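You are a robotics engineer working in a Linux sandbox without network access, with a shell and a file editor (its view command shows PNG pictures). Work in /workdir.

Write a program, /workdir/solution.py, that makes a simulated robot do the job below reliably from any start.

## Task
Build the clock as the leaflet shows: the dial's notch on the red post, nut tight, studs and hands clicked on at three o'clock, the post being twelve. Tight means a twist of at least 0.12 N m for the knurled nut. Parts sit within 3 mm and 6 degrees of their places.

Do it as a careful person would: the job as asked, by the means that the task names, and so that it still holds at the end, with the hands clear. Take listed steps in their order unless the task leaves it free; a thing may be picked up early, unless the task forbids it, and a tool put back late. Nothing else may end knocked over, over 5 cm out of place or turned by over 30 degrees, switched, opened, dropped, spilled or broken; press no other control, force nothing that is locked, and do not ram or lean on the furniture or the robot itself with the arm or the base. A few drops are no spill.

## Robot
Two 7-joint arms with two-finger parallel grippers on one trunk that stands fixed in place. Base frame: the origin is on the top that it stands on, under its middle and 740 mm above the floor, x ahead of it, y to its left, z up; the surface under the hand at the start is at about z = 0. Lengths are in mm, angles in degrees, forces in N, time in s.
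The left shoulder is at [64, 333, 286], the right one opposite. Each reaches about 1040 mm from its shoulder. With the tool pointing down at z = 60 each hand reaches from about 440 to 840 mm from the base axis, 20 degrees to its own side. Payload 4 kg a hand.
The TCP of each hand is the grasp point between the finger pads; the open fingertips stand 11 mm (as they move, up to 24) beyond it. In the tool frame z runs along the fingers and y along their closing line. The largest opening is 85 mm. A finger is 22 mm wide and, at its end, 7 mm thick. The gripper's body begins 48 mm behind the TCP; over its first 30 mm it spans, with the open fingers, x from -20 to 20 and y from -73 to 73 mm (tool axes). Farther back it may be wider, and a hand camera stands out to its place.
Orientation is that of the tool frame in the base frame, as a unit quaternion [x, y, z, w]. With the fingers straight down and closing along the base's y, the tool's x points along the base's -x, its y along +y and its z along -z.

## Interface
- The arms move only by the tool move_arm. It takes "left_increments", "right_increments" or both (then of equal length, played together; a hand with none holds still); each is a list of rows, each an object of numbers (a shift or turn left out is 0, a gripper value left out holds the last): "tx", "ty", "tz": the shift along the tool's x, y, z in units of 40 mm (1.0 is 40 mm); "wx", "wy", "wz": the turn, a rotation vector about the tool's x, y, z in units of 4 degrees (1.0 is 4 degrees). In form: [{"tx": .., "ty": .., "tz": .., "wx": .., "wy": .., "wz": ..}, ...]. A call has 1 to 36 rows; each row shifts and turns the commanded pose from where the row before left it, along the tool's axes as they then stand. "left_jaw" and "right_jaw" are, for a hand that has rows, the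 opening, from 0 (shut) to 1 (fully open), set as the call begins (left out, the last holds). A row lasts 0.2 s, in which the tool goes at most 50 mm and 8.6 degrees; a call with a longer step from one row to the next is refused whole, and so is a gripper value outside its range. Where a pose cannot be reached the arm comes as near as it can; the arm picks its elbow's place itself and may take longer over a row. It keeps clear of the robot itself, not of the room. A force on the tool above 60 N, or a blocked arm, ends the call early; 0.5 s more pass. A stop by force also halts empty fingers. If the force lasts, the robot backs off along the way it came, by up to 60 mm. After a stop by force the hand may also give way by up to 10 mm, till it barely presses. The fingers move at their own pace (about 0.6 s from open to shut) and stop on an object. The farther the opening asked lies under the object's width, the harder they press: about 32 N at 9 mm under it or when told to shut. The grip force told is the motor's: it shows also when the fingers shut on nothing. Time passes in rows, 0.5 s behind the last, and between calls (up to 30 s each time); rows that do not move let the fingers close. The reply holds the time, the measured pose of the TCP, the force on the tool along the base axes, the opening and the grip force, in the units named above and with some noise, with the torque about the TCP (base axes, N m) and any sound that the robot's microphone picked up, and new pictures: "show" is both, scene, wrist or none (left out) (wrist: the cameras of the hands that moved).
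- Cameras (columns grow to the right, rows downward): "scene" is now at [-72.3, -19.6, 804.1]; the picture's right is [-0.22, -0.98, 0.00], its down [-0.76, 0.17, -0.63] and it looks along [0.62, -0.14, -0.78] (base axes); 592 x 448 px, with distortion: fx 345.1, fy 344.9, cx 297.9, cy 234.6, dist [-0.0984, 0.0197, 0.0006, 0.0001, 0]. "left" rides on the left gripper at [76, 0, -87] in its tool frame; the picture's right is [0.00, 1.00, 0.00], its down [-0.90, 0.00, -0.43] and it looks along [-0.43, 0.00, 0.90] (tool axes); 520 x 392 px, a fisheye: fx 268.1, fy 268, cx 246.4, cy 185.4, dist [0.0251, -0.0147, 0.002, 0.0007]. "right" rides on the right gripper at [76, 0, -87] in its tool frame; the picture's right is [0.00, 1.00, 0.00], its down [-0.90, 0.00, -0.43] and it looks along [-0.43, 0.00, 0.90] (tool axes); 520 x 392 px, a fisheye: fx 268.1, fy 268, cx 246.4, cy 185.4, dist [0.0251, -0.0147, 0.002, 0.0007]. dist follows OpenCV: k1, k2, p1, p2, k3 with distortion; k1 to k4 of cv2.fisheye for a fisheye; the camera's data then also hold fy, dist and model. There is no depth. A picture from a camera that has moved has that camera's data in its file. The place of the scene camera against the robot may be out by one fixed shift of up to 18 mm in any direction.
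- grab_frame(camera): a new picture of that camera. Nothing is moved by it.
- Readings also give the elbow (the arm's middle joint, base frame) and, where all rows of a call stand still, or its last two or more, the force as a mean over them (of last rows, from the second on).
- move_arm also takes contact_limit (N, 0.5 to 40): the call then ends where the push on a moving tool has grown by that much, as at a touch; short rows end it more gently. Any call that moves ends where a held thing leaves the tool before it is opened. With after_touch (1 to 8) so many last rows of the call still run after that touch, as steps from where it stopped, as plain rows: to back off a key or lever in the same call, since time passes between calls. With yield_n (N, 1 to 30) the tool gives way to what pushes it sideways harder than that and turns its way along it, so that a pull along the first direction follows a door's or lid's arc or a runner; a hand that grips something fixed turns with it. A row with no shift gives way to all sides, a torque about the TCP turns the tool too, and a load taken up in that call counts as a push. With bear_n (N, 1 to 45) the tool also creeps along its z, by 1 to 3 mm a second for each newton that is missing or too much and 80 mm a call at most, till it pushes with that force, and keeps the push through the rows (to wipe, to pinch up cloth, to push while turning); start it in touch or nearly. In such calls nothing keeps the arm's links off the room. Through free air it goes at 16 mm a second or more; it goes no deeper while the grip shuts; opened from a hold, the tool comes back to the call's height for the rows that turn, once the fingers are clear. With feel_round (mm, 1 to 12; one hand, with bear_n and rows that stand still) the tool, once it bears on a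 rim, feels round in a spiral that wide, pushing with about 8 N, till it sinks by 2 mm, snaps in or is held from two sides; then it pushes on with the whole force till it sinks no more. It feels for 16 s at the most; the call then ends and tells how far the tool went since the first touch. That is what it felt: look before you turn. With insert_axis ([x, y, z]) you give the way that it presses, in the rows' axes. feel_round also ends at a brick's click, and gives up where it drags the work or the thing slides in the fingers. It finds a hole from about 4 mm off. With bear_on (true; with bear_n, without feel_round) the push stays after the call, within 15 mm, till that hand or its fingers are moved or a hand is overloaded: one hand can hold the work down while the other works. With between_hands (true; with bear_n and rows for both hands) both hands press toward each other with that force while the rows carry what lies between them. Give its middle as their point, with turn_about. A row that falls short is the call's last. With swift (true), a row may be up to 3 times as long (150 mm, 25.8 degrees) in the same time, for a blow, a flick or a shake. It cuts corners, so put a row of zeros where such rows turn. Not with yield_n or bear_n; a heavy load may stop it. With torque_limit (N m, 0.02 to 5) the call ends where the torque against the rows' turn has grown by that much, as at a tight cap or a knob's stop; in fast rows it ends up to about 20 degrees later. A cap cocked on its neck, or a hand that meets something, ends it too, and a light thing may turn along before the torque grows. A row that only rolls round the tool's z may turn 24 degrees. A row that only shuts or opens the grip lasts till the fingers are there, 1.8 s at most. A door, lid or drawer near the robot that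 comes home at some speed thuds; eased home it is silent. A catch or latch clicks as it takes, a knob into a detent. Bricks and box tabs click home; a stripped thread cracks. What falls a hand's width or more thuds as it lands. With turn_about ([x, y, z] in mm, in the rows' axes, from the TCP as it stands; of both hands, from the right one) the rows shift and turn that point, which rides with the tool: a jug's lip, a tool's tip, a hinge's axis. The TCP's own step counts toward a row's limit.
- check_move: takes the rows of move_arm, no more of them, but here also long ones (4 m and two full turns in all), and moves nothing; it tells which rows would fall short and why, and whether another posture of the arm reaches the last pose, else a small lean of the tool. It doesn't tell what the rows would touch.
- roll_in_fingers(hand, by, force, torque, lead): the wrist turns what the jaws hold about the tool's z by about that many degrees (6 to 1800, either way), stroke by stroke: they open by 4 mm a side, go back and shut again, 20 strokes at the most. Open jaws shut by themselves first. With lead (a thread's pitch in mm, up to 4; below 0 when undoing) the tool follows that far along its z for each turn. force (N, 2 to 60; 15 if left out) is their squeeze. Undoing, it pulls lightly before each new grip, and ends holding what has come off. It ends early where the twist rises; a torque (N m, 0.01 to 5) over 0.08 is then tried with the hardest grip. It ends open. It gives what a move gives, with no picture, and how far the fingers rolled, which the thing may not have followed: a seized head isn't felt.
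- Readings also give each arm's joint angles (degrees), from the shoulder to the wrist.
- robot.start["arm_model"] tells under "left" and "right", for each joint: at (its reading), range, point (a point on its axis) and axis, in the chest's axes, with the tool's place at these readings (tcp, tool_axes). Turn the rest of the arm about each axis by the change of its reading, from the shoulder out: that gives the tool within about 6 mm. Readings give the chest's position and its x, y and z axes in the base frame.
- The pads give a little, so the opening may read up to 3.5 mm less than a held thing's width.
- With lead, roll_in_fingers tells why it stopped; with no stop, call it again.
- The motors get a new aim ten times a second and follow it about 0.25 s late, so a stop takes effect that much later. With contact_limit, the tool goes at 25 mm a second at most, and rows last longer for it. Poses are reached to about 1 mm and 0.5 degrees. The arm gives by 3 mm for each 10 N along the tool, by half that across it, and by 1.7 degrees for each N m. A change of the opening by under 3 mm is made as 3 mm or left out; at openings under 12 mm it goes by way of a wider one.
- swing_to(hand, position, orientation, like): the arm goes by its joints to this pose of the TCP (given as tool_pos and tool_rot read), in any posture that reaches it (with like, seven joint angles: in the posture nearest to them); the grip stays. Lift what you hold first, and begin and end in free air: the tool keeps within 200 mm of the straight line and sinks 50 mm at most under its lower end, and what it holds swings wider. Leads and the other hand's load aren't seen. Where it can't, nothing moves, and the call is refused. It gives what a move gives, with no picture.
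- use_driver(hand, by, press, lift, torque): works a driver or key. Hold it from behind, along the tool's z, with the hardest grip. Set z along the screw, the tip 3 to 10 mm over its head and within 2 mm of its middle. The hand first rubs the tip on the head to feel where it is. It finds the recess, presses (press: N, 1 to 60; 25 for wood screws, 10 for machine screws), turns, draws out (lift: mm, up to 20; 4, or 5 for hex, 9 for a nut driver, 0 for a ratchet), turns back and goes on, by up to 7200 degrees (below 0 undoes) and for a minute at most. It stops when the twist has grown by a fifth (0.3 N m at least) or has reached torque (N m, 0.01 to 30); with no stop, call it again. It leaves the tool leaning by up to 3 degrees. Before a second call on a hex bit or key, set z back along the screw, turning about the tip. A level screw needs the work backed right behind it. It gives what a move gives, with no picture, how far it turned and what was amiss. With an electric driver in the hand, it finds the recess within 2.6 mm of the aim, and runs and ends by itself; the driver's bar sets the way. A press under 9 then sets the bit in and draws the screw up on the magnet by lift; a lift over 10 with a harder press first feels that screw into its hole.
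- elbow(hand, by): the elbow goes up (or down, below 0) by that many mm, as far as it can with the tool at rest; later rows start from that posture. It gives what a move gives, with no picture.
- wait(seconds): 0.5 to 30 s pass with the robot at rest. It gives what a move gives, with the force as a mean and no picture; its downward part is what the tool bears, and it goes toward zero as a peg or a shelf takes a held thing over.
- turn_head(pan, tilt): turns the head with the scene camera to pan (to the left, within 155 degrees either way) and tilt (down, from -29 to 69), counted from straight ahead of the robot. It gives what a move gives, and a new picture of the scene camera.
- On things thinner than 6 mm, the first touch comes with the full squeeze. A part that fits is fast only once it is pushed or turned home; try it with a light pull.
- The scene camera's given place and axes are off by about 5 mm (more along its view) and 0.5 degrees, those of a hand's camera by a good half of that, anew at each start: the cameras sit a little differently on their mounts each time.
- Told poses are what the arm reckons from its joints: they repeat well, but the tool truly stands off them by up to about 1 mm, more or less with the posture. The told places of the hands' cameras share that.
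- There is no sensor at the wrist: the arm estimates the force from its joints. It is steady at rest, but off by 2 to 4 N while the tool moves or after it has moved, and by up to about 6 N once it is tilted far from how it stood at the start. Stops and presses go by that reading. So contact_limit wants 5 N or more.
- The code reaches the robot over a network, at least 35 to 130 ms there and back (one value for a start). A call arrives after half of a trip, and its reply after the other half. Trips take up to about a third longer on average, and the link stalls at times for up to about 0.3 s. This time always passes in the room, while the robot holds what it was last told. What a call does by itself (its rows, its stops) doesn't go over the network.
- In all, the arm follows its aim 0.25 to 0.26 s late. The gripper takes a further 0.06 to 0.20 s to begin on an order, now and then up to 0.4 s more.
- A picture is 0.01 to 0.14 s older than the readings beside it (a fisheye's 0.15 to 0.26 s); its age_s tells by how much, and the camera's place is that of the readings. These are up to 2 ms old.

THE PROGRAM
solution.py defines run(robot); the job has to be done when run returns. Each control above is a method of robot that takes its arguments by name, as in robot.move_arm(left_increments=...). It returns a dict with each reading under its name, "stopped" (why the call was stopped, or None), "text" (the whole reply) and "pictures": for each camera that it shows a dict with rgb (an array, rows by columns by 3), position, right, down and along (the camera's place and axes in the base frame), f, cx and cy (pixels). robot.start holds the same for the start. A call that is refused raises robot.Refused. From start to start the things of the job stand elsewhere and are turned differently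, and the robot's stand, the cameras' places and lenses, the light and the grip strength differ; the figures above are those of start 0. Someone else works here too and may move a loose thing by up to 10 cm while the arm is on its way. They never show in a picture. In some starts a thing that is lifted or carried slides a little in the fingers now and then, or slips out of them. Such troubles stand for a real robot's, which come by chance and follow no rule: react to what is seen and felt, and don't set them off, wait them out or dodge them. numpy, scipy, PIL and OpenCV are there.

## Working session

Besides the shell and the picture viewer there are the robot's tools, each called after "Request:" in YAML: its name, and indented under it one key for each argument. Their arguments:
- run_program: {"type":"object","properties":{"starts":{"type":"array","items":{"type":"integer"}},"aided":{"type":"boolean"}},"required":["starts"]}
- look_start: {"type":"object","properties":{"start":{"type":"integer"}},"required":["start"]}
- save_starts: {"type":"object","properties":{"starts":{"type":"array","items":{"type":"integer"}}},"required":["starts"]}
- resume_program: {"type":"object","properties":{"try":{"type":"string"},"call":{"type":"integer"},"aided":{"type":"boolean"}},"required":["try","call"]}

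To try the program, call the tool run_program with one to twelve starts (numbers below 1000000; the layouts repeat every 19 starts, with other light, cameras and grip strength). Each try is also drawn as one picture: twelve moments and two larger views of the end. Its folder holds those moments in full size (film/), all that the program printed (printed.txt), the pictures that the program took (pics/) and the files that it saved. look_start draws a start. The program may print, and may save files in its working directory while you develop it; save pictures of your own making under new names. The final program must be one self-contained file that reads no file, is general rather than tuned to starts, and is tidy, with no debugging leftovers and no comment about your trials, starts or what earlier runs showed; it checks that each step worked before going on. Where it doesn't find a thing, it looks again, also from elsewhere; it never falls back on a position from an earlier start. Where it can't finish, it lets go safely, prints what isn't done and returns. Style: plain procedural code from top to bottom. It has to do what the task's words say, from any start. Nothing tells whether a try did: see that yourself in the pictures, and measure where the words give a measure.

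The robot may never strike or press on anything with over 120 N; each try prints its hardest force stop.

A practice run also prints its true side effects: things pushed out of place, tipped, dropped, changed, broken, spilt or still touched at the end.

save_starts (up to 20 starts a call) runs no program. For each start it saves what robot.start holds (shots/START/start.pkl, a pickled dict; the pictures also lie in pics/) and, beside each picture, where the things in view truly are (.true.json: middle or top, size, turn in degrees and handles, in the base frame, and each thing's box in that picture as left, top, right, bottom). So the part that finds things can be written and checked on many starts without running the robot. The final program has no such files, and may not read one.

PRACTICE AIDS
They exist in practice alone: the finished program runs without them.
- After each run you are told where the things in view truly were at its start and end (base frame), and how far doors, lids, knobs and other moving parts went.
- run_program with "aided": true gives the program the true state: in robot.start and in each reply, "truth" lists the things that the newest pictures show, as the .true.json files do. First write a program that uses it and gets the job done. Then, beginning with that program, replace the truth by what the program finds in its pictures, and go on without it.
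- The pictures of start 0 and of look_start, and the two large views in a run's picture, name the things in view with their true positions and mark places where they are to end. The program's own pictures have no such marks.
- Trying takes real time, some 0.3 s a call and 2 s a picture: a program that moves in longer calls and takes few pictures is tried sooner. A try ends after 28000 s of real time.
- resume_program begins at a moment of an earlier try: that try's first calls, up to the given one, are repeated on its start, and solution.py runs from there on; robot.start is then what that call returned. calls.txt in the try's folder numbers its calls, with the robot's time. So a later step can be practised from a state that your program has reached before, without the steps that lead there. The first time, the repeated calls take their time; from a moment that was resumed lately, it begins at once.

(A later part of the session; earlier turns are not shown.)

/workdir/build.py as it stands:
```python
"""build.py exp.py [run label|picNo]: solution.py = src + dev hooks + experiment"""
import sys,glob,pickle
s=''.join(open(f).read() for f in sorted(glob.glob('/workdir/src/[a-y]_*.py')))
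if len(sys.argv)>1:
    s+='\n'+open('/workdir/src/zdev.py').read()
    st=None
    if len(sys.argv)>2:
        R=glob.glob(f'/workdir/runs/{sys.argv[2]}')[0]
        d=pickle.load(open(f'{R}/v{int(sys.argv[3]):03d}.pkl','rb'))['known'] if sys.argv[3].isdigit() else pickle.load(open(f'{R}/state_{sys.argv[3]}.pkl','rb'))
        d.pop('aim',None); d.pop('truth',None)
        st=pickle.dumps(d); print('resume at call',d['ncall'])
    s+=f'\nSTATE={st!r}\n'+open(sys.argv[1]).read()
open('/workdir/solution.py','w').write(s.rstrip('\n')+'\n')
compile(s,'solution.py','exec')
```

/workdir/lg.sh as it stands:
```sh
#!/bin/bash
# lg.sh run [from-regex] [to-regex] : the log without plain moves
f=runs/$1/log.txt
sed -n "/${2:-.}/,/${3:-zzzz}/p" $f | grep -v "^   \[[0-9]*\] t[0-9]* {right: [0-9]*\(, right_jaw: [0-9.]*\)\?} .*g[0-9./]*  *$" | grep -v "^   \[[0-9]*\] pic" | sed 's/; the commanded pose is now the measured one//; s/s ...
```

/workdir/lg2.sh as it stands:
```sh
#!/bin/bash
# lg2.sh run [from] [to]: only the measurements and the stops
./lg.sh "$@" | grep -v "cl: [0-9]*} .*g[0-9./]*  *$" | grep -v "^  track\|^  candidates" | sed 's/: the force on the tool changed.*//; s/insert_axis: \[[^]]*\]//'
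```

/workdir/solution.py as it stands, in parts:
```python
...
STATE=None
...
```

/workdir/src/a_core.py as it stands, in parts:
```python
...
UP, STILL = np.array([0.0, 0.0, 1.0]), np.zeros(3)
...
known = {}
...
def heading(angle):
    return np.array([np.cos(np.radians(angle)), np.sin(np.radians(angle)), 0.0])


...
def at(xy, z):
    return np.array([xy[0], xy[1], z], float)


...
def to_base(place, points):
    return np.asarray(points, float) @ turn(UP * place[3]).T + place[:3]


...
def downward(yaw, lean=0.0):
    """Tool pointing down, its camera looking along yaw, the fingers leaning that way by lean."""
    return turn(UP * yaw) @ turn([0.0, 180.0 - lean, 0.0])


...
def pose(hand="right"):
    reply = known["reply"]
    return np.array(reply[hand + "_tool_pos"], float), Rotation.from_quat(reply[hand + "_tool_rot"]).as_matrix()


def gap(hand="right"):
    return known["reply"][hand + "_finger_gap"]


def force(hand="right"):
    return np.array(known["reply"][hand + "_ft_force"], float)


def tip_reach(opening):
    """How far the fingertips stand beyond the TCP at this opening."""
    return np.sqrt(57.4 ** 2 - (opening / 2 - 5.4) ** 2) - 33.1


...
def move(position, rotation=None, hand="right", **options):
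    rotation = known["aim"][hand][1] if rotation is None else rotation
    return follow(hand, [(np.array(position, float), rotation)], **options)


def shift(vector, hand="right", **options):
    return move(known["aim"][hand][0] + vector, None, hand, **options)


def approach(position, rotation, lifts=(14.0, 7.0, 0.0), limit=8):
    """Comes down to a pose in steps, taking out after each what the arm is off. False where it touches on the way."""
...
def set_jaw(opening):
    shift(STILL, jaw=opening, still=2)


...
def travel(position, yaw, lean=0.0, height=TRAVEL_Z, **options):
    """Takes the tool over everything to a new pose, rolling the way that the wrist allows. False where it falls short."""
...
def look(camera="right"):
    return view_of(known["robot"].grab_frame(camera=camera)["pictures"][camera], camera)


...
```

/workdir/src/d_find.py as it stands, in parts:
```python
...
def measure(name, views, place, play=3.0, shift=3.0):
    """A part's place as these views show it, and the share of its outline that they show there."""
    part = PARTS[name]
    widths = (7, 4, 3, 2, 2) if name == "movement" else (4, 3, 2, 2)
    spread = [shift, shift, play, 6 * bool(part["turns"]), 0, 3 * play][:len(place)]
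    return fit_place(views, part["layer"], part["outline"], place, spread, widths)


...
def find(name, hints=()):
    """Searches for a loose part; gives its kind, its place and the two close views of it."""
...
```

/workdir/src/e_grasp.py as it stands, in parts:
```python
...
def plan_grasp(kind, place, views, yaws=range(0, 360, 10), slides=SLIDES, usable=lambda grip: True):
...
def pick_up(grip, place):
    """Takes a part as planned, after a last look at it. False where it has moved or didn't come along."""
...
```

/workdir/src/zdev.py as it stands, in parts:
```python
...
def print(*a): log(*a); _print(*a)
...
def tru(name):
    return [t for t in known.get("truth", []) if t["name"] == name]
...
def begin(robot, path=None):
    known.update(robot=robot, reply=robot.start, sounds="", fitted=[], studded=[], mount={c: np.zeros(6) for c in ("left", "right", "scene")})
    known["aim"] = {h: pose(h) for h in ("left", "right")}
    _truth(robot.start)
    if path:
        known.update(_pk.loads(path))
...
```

```bash
cd /workdir && ./lg.sh 025_start49 "mark survey" | head -50; for s in 53 47 48; do echo == $s; ./lg2.sh 025_start$s "mark movement" | grep -v "pinch rooms\|cl: 5}"; done
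```

```text
== mark survey call 16
  candidates movement [(0.12, [-12.0, -131.0]), (0.04, [49.0, 18.0]), (0.03, [-0.0, -31.0]), (0.03, [297.0, -59.0]), (0.02, [209.0, 45.0]), (0.02, [52.0, 48.0])]
  found movement [ 790.81 -311.32    6.74   85.67] 0.9423076923076923
  grasp {'lean': -6, 'yaw': 90.0, 'offset': [-1.0, 0.0, 29.3], 'tips': 8.5, 'entry': [-0.0, 0.0, 0.0], 'room': 36.9, 'opening': 69} -184.32860338484429
  last look [-0.38  0.1   0.   -0.06  0.    0.  ] 1.0
   [26] t41 {right: 3, cl: 6} p[788.8, -311.6, 42.5] e[-0.2 -0.8  0.3] F[0.9, -0.9, -0.4] g69.2/0.0  
   [27] t42 {right: 3, cl: 6} p[788.7, -311.2, 34.9] e[-0.2 -0.7 -0.2] F[0.4, -1.1, 0.7] g69.2/0.1  
   [30] t48 {right: 24} p[691.4, -303.5, 124.6] e[132.6  -8.2  -0.4] F[0.7, -0.8, 0.5] g47.2/0.0 STOP11: the held thing left the tool 
  candidates movement [(0.1, [48.0, -100.0]), (0.04, [50.0, 18.0]), (0.03, [0.0, -32.0]), (0.03, [30.0, -104.0]), (0.03, [295.0, -60.0]), (0.02, [52.0, 47.0])]
  found movement [ 725.67 -290.72    6.14   58.25] 0.9423076923076923
  grasp {'lean': 0, 'yaw': 180.0, 'offset': [0.0, 0.0, 28.2], 'tips': 8.5, 'entry': [-0.0, -0.0, 0.0], 'room': 40.7, 'opening': 69} -121.75495014902329
  last look [-0.28 -0.23  0.    0.01  0.    0.  ] 0.8076923076923077
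   [40] t59 {right: 4, cl: 6} p[724.8, -290.4, 40.2] e[-0.3  0.7 -0.2] F[0.0, -0.5, 0.8] g69.2/0.1  
   [41] t60 {right: 3, cl: 6} p[725.1, -290.5, 33.8] e[-0.3  0.8 -0. ] F[0.4, -0.7, 1.1] g69.2/0.0  
  in hand movement [-0.34  0.  ] 0.7647058823529411 true 0.9411712575440783
   [46] t72 {right: 6} p[670.4, -410.6, 124.4] e[-0.2 -0.8 -0.6] F[0.9, -1.3, 1.0] g44.8/0.0 STOP6: the held thing left the tool 
  candidates movement [(0.03, [461.0, -193.0]), (0.03, [298.0, -60.0]), (0.03, [3.0, 16.0]), (0.02, [-1.0, -31.0]), (0.02, [50.0, 6.0]), (0.02, [215.0, 54.0])]
  candidates movement [(0.05, [-2.0, 89.0]), (0.02, [230.0, 25.0]), (0.02, [294.0, 25.0]), (0.02, [260.0, 25.0]), (0.02, [23.0, 54.0]), (0.02, [208.0, 118.0])]
  candidates movement [(0.04, [-133.0, 78.0]), (0.04, [-216.0, 46.0]), (0.04, [-126.0, -6.0]), (0.03, [-165.0, -62.0]), (0.03, [-142.0, -38.0]), (0.03, [-122.0, 28.0])]
  candidates movement [(0.05, [-148.0, -52.0]), (0.03, [-126.0, -12.0]), (0.03, [-144.0, 90.0]), (0.03, [-122.0, 23.0]), (0.03, [-128.0, 60.0]), (0.02, [-168.0, 106.0])]
  found movement [ 827.77 -461.06    1.17   -0.2 ] 0.08653846153846154
  candidates movement [(0.03, [199.0, 138.0]), (0.02, [211.0, 47.0]), (0.02, [214.0, 117.0]), (0.02, [299.0, -57.0]), (0.02, [355.0, -12.0]), (0.02, [297.0, 25.0])]
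  candidates movement [(0.04, [-266.0, 147.0]), (0.04, [-120.0, 76.0]), (0.03, [-188.0, 31.0]), (0.03, [-268.0, 31.0]), (0.03, [-230.0, 70.0]), (0.03, [-263.0, -1.0])]
Stopped: the movement is nowhere in sight []
== 53
== mark movement call 43
  found rubber washer [ 520.55 -108.73   14.45    0.  ] 0.9285714285714286
  grasp {'lean': 0, 'yaw': 310.0, 'offset': [0.0, 0.0, 21.0], 'tips': -3, 'entry': [0.0, -0.0, 0.0], 'room': 5.0, 'opening': 32} -50.00000000000001
  last look [0.04 0.83 0.   0.   0.   0.  ] 0.8928571428571429
  in hand rubber washer [1.27 0.  ] 0.5714285714285714 true 0.5537214194786045
  threaded to 56.398551614847605 [0.13 0.01 4.4 ]
== mark rubber_washer call 67
  dial [ 771.57 -521.71   36.    190.12] 0.9797979797979798
  dial way 295.0380399867428 final 286.6147301305874 missing -48.084124385895024
  dial [ 771.65 -522.75   36.    145.23] 0.9393939393939394
  dial way 295.0380399867428 final 286.6147301305874 missing -3.1911699409154437
  dial lowered to [-0.38 -0.58 82.71]
  dial [ 772.35 -524.79   36.    144.81] 0.98989898989899
  dial way 295.0380399867428 final 286.5085507025249 missing -2.7749936395950385
  dial lowered to [-0.18  0.46 64.91]
  dial on jig [ 0.3   1.33 55.19  0.13  0.04 -0.01] 0.8901098901098901
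== mark dial call 120
  found nut [ 489.55 -259.21    6.46    0.  ] 0.875
  found brass washer [485.19 -72.78  15.02   0.  ] 0.8571428571428571
  grasp {'lean': 0, 'yaw': 310.0, 'offset': [0.0, 0.0, 21.2], 'tips': -3, 'entry': [0.0, -0.0, 0.0], 'room': 2.6, 'opening': 26} -50.00000000000001
  last look [ 0.38 -0.21  0.    0.    0.    0.  ] 0.4642857142857143
  in hand brass washer [0.53 0.  ] 0.5 true 0.11449872986330273
  threaded to 66.1000538798529 [ 0.81 -0.19  5.1 ]
== mark brass_washer call 148
all done
== 47
== mark movement call 42
  found rubber washer [ 592.56 -178.74   15.21    0.  ] 0.9821428571428571
  grasp {'lean': 0, 'yaw': 310.0, 'offset': [0.0, 0.0, 21.0], 'tips': -3, 'entry': [0.0, -0.0, 0.0], 'room': 4.8, 'opening': 32} -50.00000000000001
  last look [-0.28  0.6   0.    0.    0.    0.  ] 0.8214285714285714
  in hand rubber washer [-1.83  0.  ] 0.5 true -0.42947332906963714
  threaded to 56.596265871031704 [-0.43 -0.01  4.6 ]
== mark rubber_washer call 66
  dial [ 843.99 -592.02   36.    190.24] 0.9797979797979798
  dial way 290.1883738610348 final 288.18445843656076 missing 36.94905954486717
  dial [ 845.34 -591.13   36.    228.66] 1.0
  dial way 290.1883738610348 final 288.18445843656076 missing -1.4743129092793197
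  dial lowered to [ 0.31 -0.08 83.61]
  dial [ 845.08 -594.96   36.    228.68] 0.98989898989899
  dial way 295.1883738610348 final 288.1443505284947 missing 3.5133121797115336
  dial lowered to [-0.53  1.33 64.91]
  dial on jig [ -0.29   1.56  55.11 360.67  -0.11  -0.13] 0.9075144508670521
== mark dial call 119
  found nut [ 622.09 -337.42    7.97    0.  ] 0.8035714285714286
  found brass washer [ 557.38 -143.34   15.09    0.  ] 0.6607142857142857
  grasp {'lean': 0, 'yaw': 320.0, 'offset': [0.0, 0.0, 21.2], 'tips': -3, 'entry': [0.0, -0.0, 0.0], 'room': 2.5, 'opening': 26} -40.00000000000002
  last look [ 0.18 -0.23  0.    0.    0.    0.  ] 0.8928571428571429
  in hand brass washer [-2.21  0.  ] 0.42857142857142855 true -0.6152022578075487
  threaded to 65.20204702067687 [-0.47  0.26  4.2 ]
== mark brass_washer call 147
all done
== 48
== mark movement call 42
  found rubber washer [516.54 -96.51  14.82   0.  ] 0.9821428571428571
  grasp {'lean': 0, 'yaw': 300.0, 'offset': [0.0, 0.0, 21.0], 'tips': -3, 'entry': [0.0, -0.0, 0.0], 'room': 3.1, 'opening': 32} -59.999999999999986
  last look [-0.18  0.45  0.    0.    0.    0.  ] 0.9642857142857143
  in hand rubber washer [-1.7  0. ] 0.8571428571428571 true -0.8559809216112824
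  threaded to 56.701865831645534 [0.01 0.2  4.7 ]
== mark rubber_washer call 66
  dial [ 769.01 -507.85   36.    190.24] 0.9595959595959596
  dial way 290.19294305096366 final 288.20966890666443 missing 36.952511544232436
  dial [ 770.53 -509.98   36.    225.42] 0.9393939393939394
  dial way 295.19294305096366 final 288.20966890666443 missing 6.7695776136696395
  dial [ 771.99 -510.32   36.    231.81] 0.9393939393939394
  dial way 295.19294305096366 final 288.20966890666443 missing 0.38325369352787675
  dial lowered to [ 0.39  0.38 83.31]
  dial [ 772.48 -516.96   36.    232.91] 0.898989898989899
  dial way 295.19294305096366 final 288.1385364168275 missing -0.7123525893521219
  dial lowered to [ 0.07 -0.28 65.01]
  dial on jig [  0.01   0.67  54.96 360.62  -0.07  -0.25] 0.8461538461538461
== mark dial call 127
  found nut [ 521.05 -280.95    7.88    0.  ] 0.8392857142857143
  found brass washer [480.78 -61.2   15.21   0.  ] 0.8392857142857143
  grasp {'lean': 0, 'yaw': 320.0, 'offset': [-7.0, 0.0, 21.2], 'tips': -3, 'entry': [0.0, -0.0, 0.0], 'room': 1.3, 'opening': 23} -40.00000000000002
  last look [-0.07 -0.03  0.    0.    0.    0.  ] 0.5925925925925926
  in hand brass washer [-0.74  0.  ] 0.2857142857142857 true -0.8687681517148992
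  threaded to 71.21371787073926 [ 0.05 -0.   10.21]
   [154] t237 {right: 4, bear_n: 8, feel_round: 2.5, } p[615.8, -349.1, 85.5] e[-1.2  0.6 -7.1] F[0.7, 0.5, 0.4
== mark brass_washer call 156
all done
```

View /workdir/runs/025_start49/film.png

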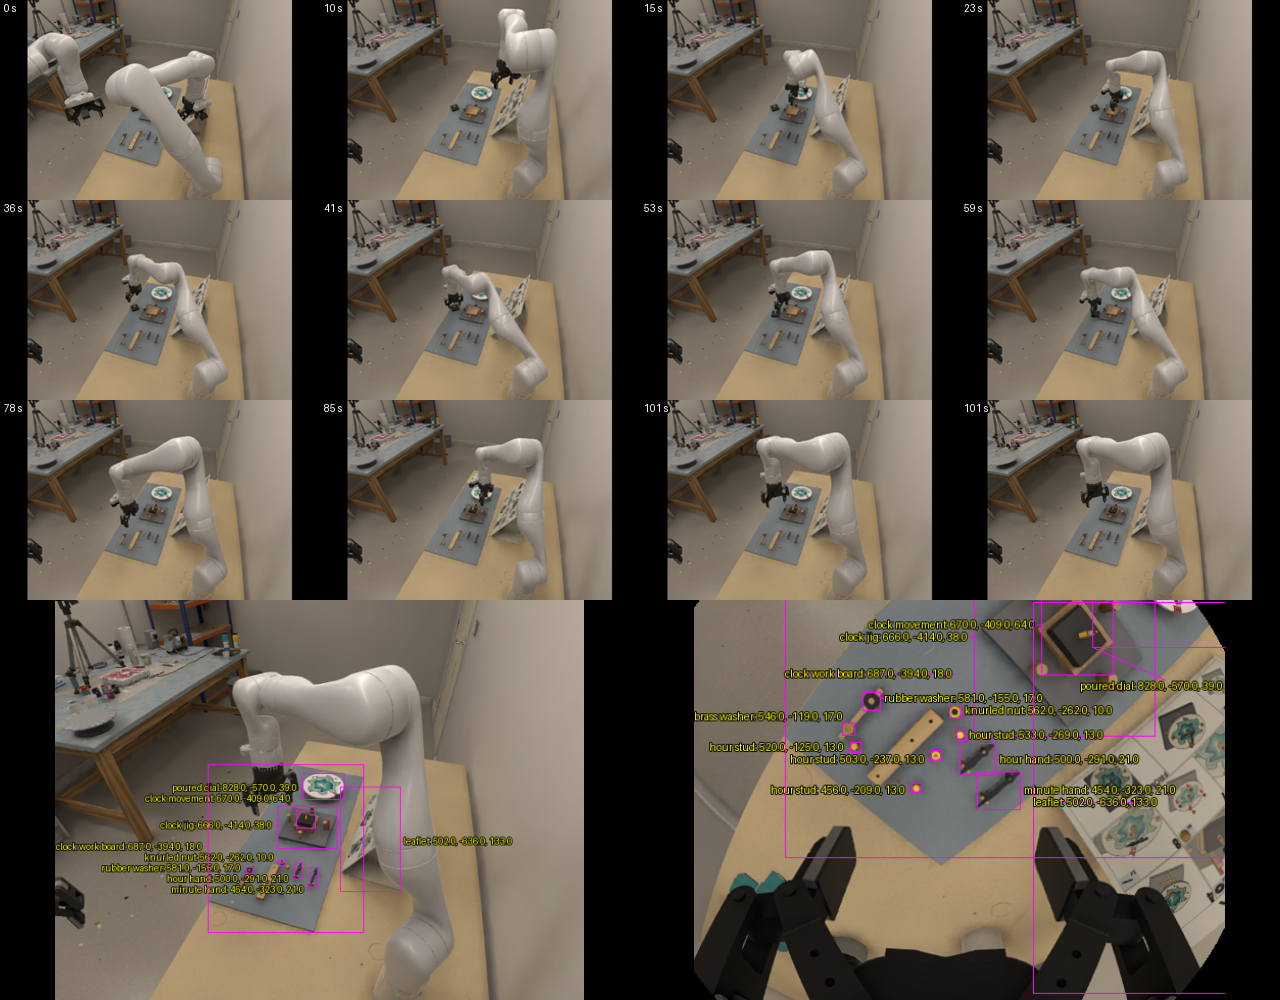

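```bash
cd /workdir && sed -n '/\[24\]/,/\[46\]/p' runs/025_start49/log.txt | cut -c1-170; grep -h -A1 "right_jaw: 0.55" runs/023_*/log.txt runs/025_*/log.txt | grep -o "t[0-9]* {right.*" | cut -c1-140 | head -40; grep "^pic 1[0-9]" runs/025_start49/truth.txt | grep -o "^pic [0-9]*\|clock movement[^;]*" | paste - - 
```

```text
   [24] pic 11 right ['pick_up', 'fetch']
  last look [-0.38  0.1   0.   -0.06  0.    0.  ] 1.0
   [25] t39 {right: 1} p[787.9, -311.6, 49.2] e[-0.7 -0.5 -0. ] F[0.0, 0.1, 0.7] g69.2/0.1  
   [26] t41 {right: 3, cl: 6} p[788.8, -311.6, 42.5] e[-0.2 -0.8  0.3] F[0.9, -0.9, -0.4] g69.2/0.0  
   [27] t42 {right: 3, cl: 6} p[788.7, -311.2, 34.9] e[-0.2 -0.7 -0.2] F[0.4, -1.1, 0.7] g69.2/0.1  
   [28] t44 {right: 3, right_jaw: 0.55} p[788.7, -311.1, 34.9] e[-0.2 -0.6 -0.2] F[0.3, -1.1, 0.8] g56.0/42.3  
   [29] t45 {right: 4} p[788.5, -311.0, 65.2] e[-0.4 -0.5  0.1] F[0.1, -1.8, -0.5] g56.0/43.5  
   [30] t48 {right: 24} p[691.4, -303.5, 124.6] e[132.6  -8.2  -0.4] F[0.7, -0.8, 0.5] g47.2/0.0 stopped in row 11 (right hand): the held thing left the tool; the command
   [31] t50 {right: 8, right_jaw: 1.0} p[529.4, -198.0, 190.1] e[-0.4 -0.3  0.1] F[-0.3, -1.0, 0.8] g85.2/0.0  
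   [32] pic 12 right ['look_out', 'guesses']
  candidates movement [(0.1, [48.0, -100.0]), (0.04, [50.0, 18.0]), (0.03, [0.0, -32.0]), (0.03, [30.0, -104.0]), (0.03, [295.0, -60.0]), (0.02, [52.0, 47.0])]
   [33] t53 {right: 9, right_jaw: 1.0} p[660.6, -330.0, 119.3] e[ 0.8  0.3 -0.7] F[0.1, -1.3, 1.3] g85.2/0.0  
   [34] pic 13 right ['close_views', 'find']
   [35] t54 {right: 4} p[723.5, -289.5, 120.1] e[-0.8  0.7  0.1] F[0.2, -0.4, -0.1] g85.2/0.0  
   [36] pic 14 right ['close_views', 'find']
  found movement [ 725.67 -290.72    6.14   58.25] 0.9423076923076923
  grasp {'lean': 0, 'yaw': 180.0, 'offset': [0.0, 0.0, 28.2], 'tips': 8.5, 'entry': [-0.0, -0.0, 0.0], 'room': 40.7, 'opening': 69} -121.75495014902329
   [37] t57 {right: 8, right_jaw: 0.81} p[726.1, -291.5, 66.4] e[ 0.4 -0.8  0.2] F[-0.4, -0.8, 0.1] g69.2/0.0  
   [38] pic 15 right ['pick_up', 'fetch']
  last look [-0.28 -0.23  0.    0.01  0.    0.  ] 0.8076923076923077
   [39] t58 {right: 1} p[726.2, -290.5, 49.3] e[0.7 0.3 1.1] F[0.2, -0.7, 2.4] g69.2/0.1  
   [40] t59 {right: 4, cl: 6} p[724.8, -290.4, 40.2] e[-0.3  0.7 -0.2] F[0.0, -0.5, 0.8] g69.2/0.1  
   [41] t60 {right: 3, cl: 6} p[725.1, -290.5, 33.8] e[-0.3  0.8 -0. ] F[0.4, -0.7, 1.1] g69.2/0.0  
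   [42] t62 {right: 3, right_jaw: 0.55} p[725.2, -290.5, 33.9] e[-0.2  0.8  0.1] F[0.5, -0.6, 1.3] g56.0/43.5  
   [43] t64 {right: 4} p[724.7, -290.9, 64.2] e[-0.7  0.4  0.4] F[1.5, -0.7, -0.4] g56.0/42.5  
   [44] t71 {right: 32} p[558.6, -294.9, 124.7] e[-0.2  0.4 -0.3] F[0.7, -1.5, 0.7] g56.0/43.6  
   [45] pic 16 right ['bring_over', 'fetch']
  in hand movement [-0.34  0.  ] 0.7647058823529411 true 0.9411712575440783
   [46] t72 {right: 6} p[670.4, -410.6, 124.4] e[-0.2 -0.8 -0.6] F[0.9, -1.3, 1.0] g44.8/0.0 stopped in row 6 (right hand): the held thing left the tool; the commanded po
t37 {right: 3, right_jaw: 0.55} p[660.6, -218.6, 34.3] e[ 0.2 -0.6  0.3] F[-1.9, 0.2, -0.1] g56.0/37.2  
t38 {right: 4} p[660.3, -218.0, 63.8] e[-0.1 -0.  -0.2] F[-1.1, -0.5, -1.6] g56.0/36.9  
t36 {right: 3, right_jaw: 0.55} p[679.9, -310.3, 34.0] e[ 0.3 -0.3 -0.2] F[1.5, -1.5, 1.5] g56.1/32.4  
t38 {right: 4} p[679.5, -310.0, 64.6] e[-0.1 -0.   0.4] F[2.5, -1.3, 0.6] g56.1/32.5  
t36 {right: 3, right_jaw: 0.55} p[717.5, -251.0, 34.2] e[ 0.   0.1 -0.2] F[0.4, -1.0, 1.4] g56.0/24.6  
t37 {right: 4} p[717.6, -250.1, 64.5] e[0.1 1.  0.1] F[-0.8, -1.8, -2.2] g56.0/24.5  
t38 {right: 3, right_jaw: 0.55} p[620.6, -163.4, 34.6] e[ 0.3 -0.1  1.1] F[-0.6, 0.1, 0.0] g56.0/43.7  
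t39 {right: 4} p[620.5, -163.4, 64.6] e[ 0.2 -0.1  1.1] F[2.7, 1.1, -0.2] g56.0/43.8  
t39 {right: 3, right_jaw: 0.55} p[393.4, -256.9, 34.1] e[0.2 0.3 0.3] F[-0.4, 0.5, 0.7] g55.9/25.7  
t40 {right: 4} p[393.6, -257.2, 63.6] e[ 0.4 -0.  -0.2] F[0.0, 0.6, 0.4] g55.9/25.4  
t38 {right: 3, right_jaw: 0.55} p[704.9, -233.9, 34.3] e[-0.3  0.5  0.6] F[-0.9, -0.3, 0.6] g56.0/36.1  
t39 {right: 4} p[704.8, -234.2, 64.5] e[-0.4  0.2  0.8] F[-1.9, -0.8, -2.5] g56.0/36.1  
t39 {right: 3, right_jaw: 0.55} p[337.4, -87.0, 33.7] e[ 0.3 -0.2 -0.1] F[0.9, 0.7, -0.3] g56.0/34.9  
t40 {right: 4} p[337.5, -86.2, 64.3] e[0.4 0.6 0.5] F[0.5, -0.2, -0.7] g56.0/35.2  
t38 {right: 3, right_jaw: 0.55} p[788.3, -311.2, 35.5] e[0.3 0.  0.4] F[0.4, -0.9, 1.8] g56.0/43.3  
t39 {right: 4} p[788.1, -311.1, 64.8] e[ 0.1  0.1 -0.3] F[-0.8, -0.7, -1.1] g56.0/43.3  
t39 {right: 3, right_jaw: 0.55} p[543.3, -199.5, 34.3] e[-0.4  0.4  0.8] F[-0.3, -1.3, 0.6] g56.1/33.3  
t40 {right: 4} p[543.1, -199.9, 64.3] e[-0.6 -0.   0.8] F[2.1, 0.6, 0.7] g56.1/33.7  
t36 {right: 3, right_jaw: 0.55} p[378.0, -270.3, 34.2] e[0.6 0.  0.1] F[0.1, 0.9, 0.6] g56.0/28.5  
t38 {right: 4} p[378.1, -270.6, 64.8] e[ 0.7 -0.3  0.7] F[2.2, 2.0, 0.0] g56.0/27.7  
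t38 {right: 3, right_jaw: 0.55} p[598.3, -150.1, 34.8] e[-0.  -0.1  0.4] F[-1.1, 1.7, 0.9] g56.0/24.4  
t40 {right: 4} p[598.4, -150.5, 64.2] e[ 0.1 -0.5 -0.2] F[1.4, 1.3, -0.1] g56.0/24.3  
t48 {right: 3, right_jaw: 0.55} p[577.9, -324.5, 35.0] e[-0.1 -0.1  0.7] F[-0.2, -0.4, 0.7] g56.0/28.5  
t49 {right: 4} p[578.2, -324.3, 64.3] e[ 0.2  0.1 -0. ] F[0.7, 1.1, -2.2] g56.0/28.6  
t37 {right: 3, right_jaw: 0.55} p[705.4, -234.1, 34.6] e[-0.1  0.7  0.8] F[-0.8, 1.0, -0.7] g56.0/36.2  
t39 {right: 4} p[705.3, -234.2, 64.6] e[-0.2  0.6  0.8] F[-0.7, -0.1, -2.3] g56.0/36.4  
t36 {right: 3, right_jaw: 0.55} p[337.5, -86.3, 34.0] e[ 0.4  0.8 -0. ] F[-0.2, -0.5, 1.1] g56.0/35.0  
t37 {right: 4} p[337.3, -86.6, 64.4] e[0.2 0.5 0.4] F[0.3, -0.1, -1.3] g56.0/35.3  
t44 {right: 3, right_jaw: 0.55} p[788.7, -311.1, 34.9] e[-0.2 -0.6 -0.2] F[0.3, -1.1, 0.8] g56.0/42.3  
t45 {right: 4} p[788.5, -311.0, 65.2] e[-0.4 -0.5  0.1] F[0.1, -1.8, -0.5] g56.0/43.5  
t62 {right: 3, right_jaw: 0.55} p[725.2, -290.5, 33.9] e[-0.2  0.8  0.1] F[0.5, -0.6, 1.3] g56.0/43.5  
t64 {right: 4} p[724.7, -290.9, 64.2] e[-0.7  0.4  0.4] F[1.5, -0.7, -0.4] g56.0/42.5  
t39 {right: 3, right_jaw: 0.55} p[598.5, -150.6, 34.5] e[ 0.  -1.1  0.3] F[0.8, 0.3, 3.4] g56.0/24.6  
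t41 {right: 4} p[599.2, -150.7, 63.9] e[ 0.7 -1.2 -0.3] F[0.1, 2.0, -1.1] g56.0/24.7  
pic 10	clock movement [790.0, -312.0, 30.0] y176.0 t0
pic 11	clock movement [790.0, -312.0, 30.0] y176.0 t0
pic 12	clock movement [726.0, -291.0, 30.0] y-121.0 t0
pic 13	clock movement [726.0, -291.0, 30.0] y-121.0 t0
pic 14	clock movement [726.0, -291.0, 30.0] y-121.0 t0
pic 15	clock movement [726.0, -291.0, 30.0] y-121.0 t0
pic 16	clock movement [559.0, -294.0, 116.0] y56.0 t1
pic 17	clock movement [670.0, -409.0, 64.0] y44.0 t7
pic 18	clock movement [670.0, -409.0, 64.0] y44.0 t7
pic 19	clock movement [670.0, -409.0, 64.0] y44.0 t7
```

```bash
cd /workdir && cat > x1.py <<'EOF'
def W(n="brass washer"):
    look(); t=tru(n); return (np.array(t[0]['centre']),t[0]['tilt']) if t else None
def run(robot):
    begin(robot,STATE)
    kind,place,views=find("brass washer",[to_base(known['board'],[295,-92,16])])
    grip=plan_grasp(kind,place,views); print(pick_up(grip,place))
    spot_=to_base(known['board'],[150,-70,6]); yaw=known['board'][3]+90
    travel(at(spot_,60),yaw); set_jaw(26)
    for push,lean,steps,bear in ((2,0,(15,12,7),0),(6,0,(7,),0),(12,0,(7,),0),(0,0,(7,),15),(4,-20,(7,),0),(4,-45,(7,),0)):
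        set_jaw(26); c,t=W(); 
        travel(at(c,70),yaw,height=70); p,sh=measure('brass washer',[look()],np.r_[at(c,6),0],0.0); print('at',c,t,p,sh); c=p[:3]
        R=downward(yaw,lean); p=at(c,6+11*abs(np.sin(np.radians(lean))))-tip_reach(24)*R[:,2]+ 11*np.cos(np.radians(lean))*heading(yaw)*(lean!=0)*(-1)
        move(p+30*UP,R); approach(p+2*UP,R); shift(-4*UP,step=1,contact_limit=5); z=pose()[0][2]
        move(at(known['aim']['right'][0],z-push),step=1,still=2); f=force()
        out=[]
        for g in steps:
            if bear: shift(STILL,still=3,bear_n=bear); shift(STILL,still=6,bear_n=bear,jaw=g); known['aim']['right']=pose()
            else: set_jaw(g)
            out.append((gap(),known['reply']['right_grip_force'],round(pose()[0][2]-z,1),force()[2]))
        shift((push+35)*UP,step=3,still=2)
        print('push',push,'lean',lean,'touch',round(z-p[2],1),f,out,'gap',gap(),W())
        if gap()>12:
            move(at(p,z+1),step=4); set_jaw(26); shift(35*UP,step=8)
EOF
python build.py x1.py 025_start47 dial
```

```text
resume at call 119
```

Request:
resume_program:
  try: "025_start47"
  call: 119
  aided: true

```text
start 47: the program ran to its end; ended at 318 s after 94 calls; force stops 0; side effects: none; picture: runs/026_start47/film.png
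truly, at the start (base frame, mm): clock jig middle [680.0, -437.0, 38.0], turned 135.0 degrees; clock movement middle [705.0, -234.0, 30.0], turned -15.0 degrees; rubber washer middle [592.0, -178.0, 17.0], turned 135.0 degrees; poured dial middle [843.0, -592.0, 39.0], turned 100.0 degrees; brass washer middle [557.0, -143.0, 17.0], turned 135.0 degrees; knurled nut middle [622.0, -337.0, 10.0], turned -9.0 degrees; hour stud middle [557.0, -280.0, 13.0], turned -157.0 degrees; hour stud middle [518.0, -266.0, 13.0], turned -77.0 degrees; hour stud middle [535.0, -186.0, 13.0], turned 73.0 degrees; hour stud middle [467.0, -95.0, 7.0], turned 85.0 degrees; hour hand middle [513.0, -315.0, 21.0], turned 135.0 degrees; minute hand middle [467.0, -347.0, 21.0], turned 45.0 degrees; leaflet middle [496.0, -629.0, 133.0], turned 133.0 degrees
truly, at the end (base frame, mm): clock jig middle [680.0, -437.0, 38.0], turned 135.0 degrees; clock movement middle [684.0, -433.0, 60.0], turned 135.0 degrees; rubber washer middle [683.0, -433.0, 54.0], turned 8.0 degrees; poured dial middle [684.0, -432.0, 58.0], turned 136.0 degrees; brass washer middle [645.0, -268.0, 7.0], turned -158.0 degrees; knurled nut middle [622.0, -337.0, 10.0], turned -9.0 degrees; hour stud middle [557.0, -280.0, 13.0], turned -157.0 degrees; hour stud middle [518.0, -266.0, 13.0], turned -77.0 degrees; hour stud middle [535.0, -186.0, 13.0], turned 73.0 degrees; hour stud middle [467.0, -95.0, 7.0], turned 85.0 degrees; hour hand middle [513.0, -315.0, 21.0], turned 135.0 degrees; minute hand middle [467.0, -347.0, 21.0], turned 45.0 degrees; clock work board middle [700.0, -417.0, 18.0], turned 135.0 degrees; leaflet middle [496.0, -629.0, 133.0], turned 133.0 degrees
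True
at [ 645. -262.    7.] 0 [ 645.21 -262.22    6.      0.  ] 0.4642857142857143
push 2 lean 0 touch -0.2 [-1.1  0.1  3.2] [(10.8, 0.3, np.float64(1.8), np.float64(5.2)), (10.8, 0.0, np.float64(1.8), np.float64(5.1)), (5.9, 1.3, np.float64(1.9), np.float64(5.5))] gap 5.9 (array([ 646., -263.,    7.]), 0)
at [ 646. -263.    7.] 0 [ 645.29 -263.1     6.      0.  ] 0.39285714285714285
push 6 lean 0 touch -0.4 [-4.3 -1.6 10.1] [(6.3, 0.2, np.float64(2.0), np.float64(12.4))] gap 5.9 (array([ 644., -263.,    7.]), 0)
at [ 644. -263.    7.] 0 [ 644.45 -263.23    6.      0.  ] 0.42857142857142855
push 12 lean 0 touch -0.4 [-8.7 -3.  19. ] [(0.0, 15.3, np.float64(1.3), np.float64(18.8))] gap 8.0 (array([ 642., -263.,    7.]), 0)
at [ 642. -263.    7.] 0 [ 642.01 -263.62    6.      0.  ] 0.42857142857142855
push 0 lean 0 touch -0.1 [ 0.1 -0.1  0.1] [(6.6, 0.0, np.float64(1.4), np.float64(15.7))] gap 6.6 (array([ 640., -263.,    7.]), 0)
at [ 640. -263.    7.] 0 [ 640.68 -264.21    6.      0.  ] 0.4230769230769231
push 4 lean -20 touch -0.2 [-4.   0.6  6. ] [(0.0, 10.1, np.float64(0.5), np.float64(5.5))] gap 7.7 (array([ 640., -264.,    7.]), 0)
at [ 640. -264.    7.] 0 [ 639.77 -263.84    6.      0.  ] 0.42857142857142855
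push 4 lean -45 touch -0.3 [-1.  -0.6  7. ] [(7.7, 0.1, np.float64(0.3), np.float64(-1.3))] gap 8.0 (array([ 645., -268.,    7.]), 0)
```

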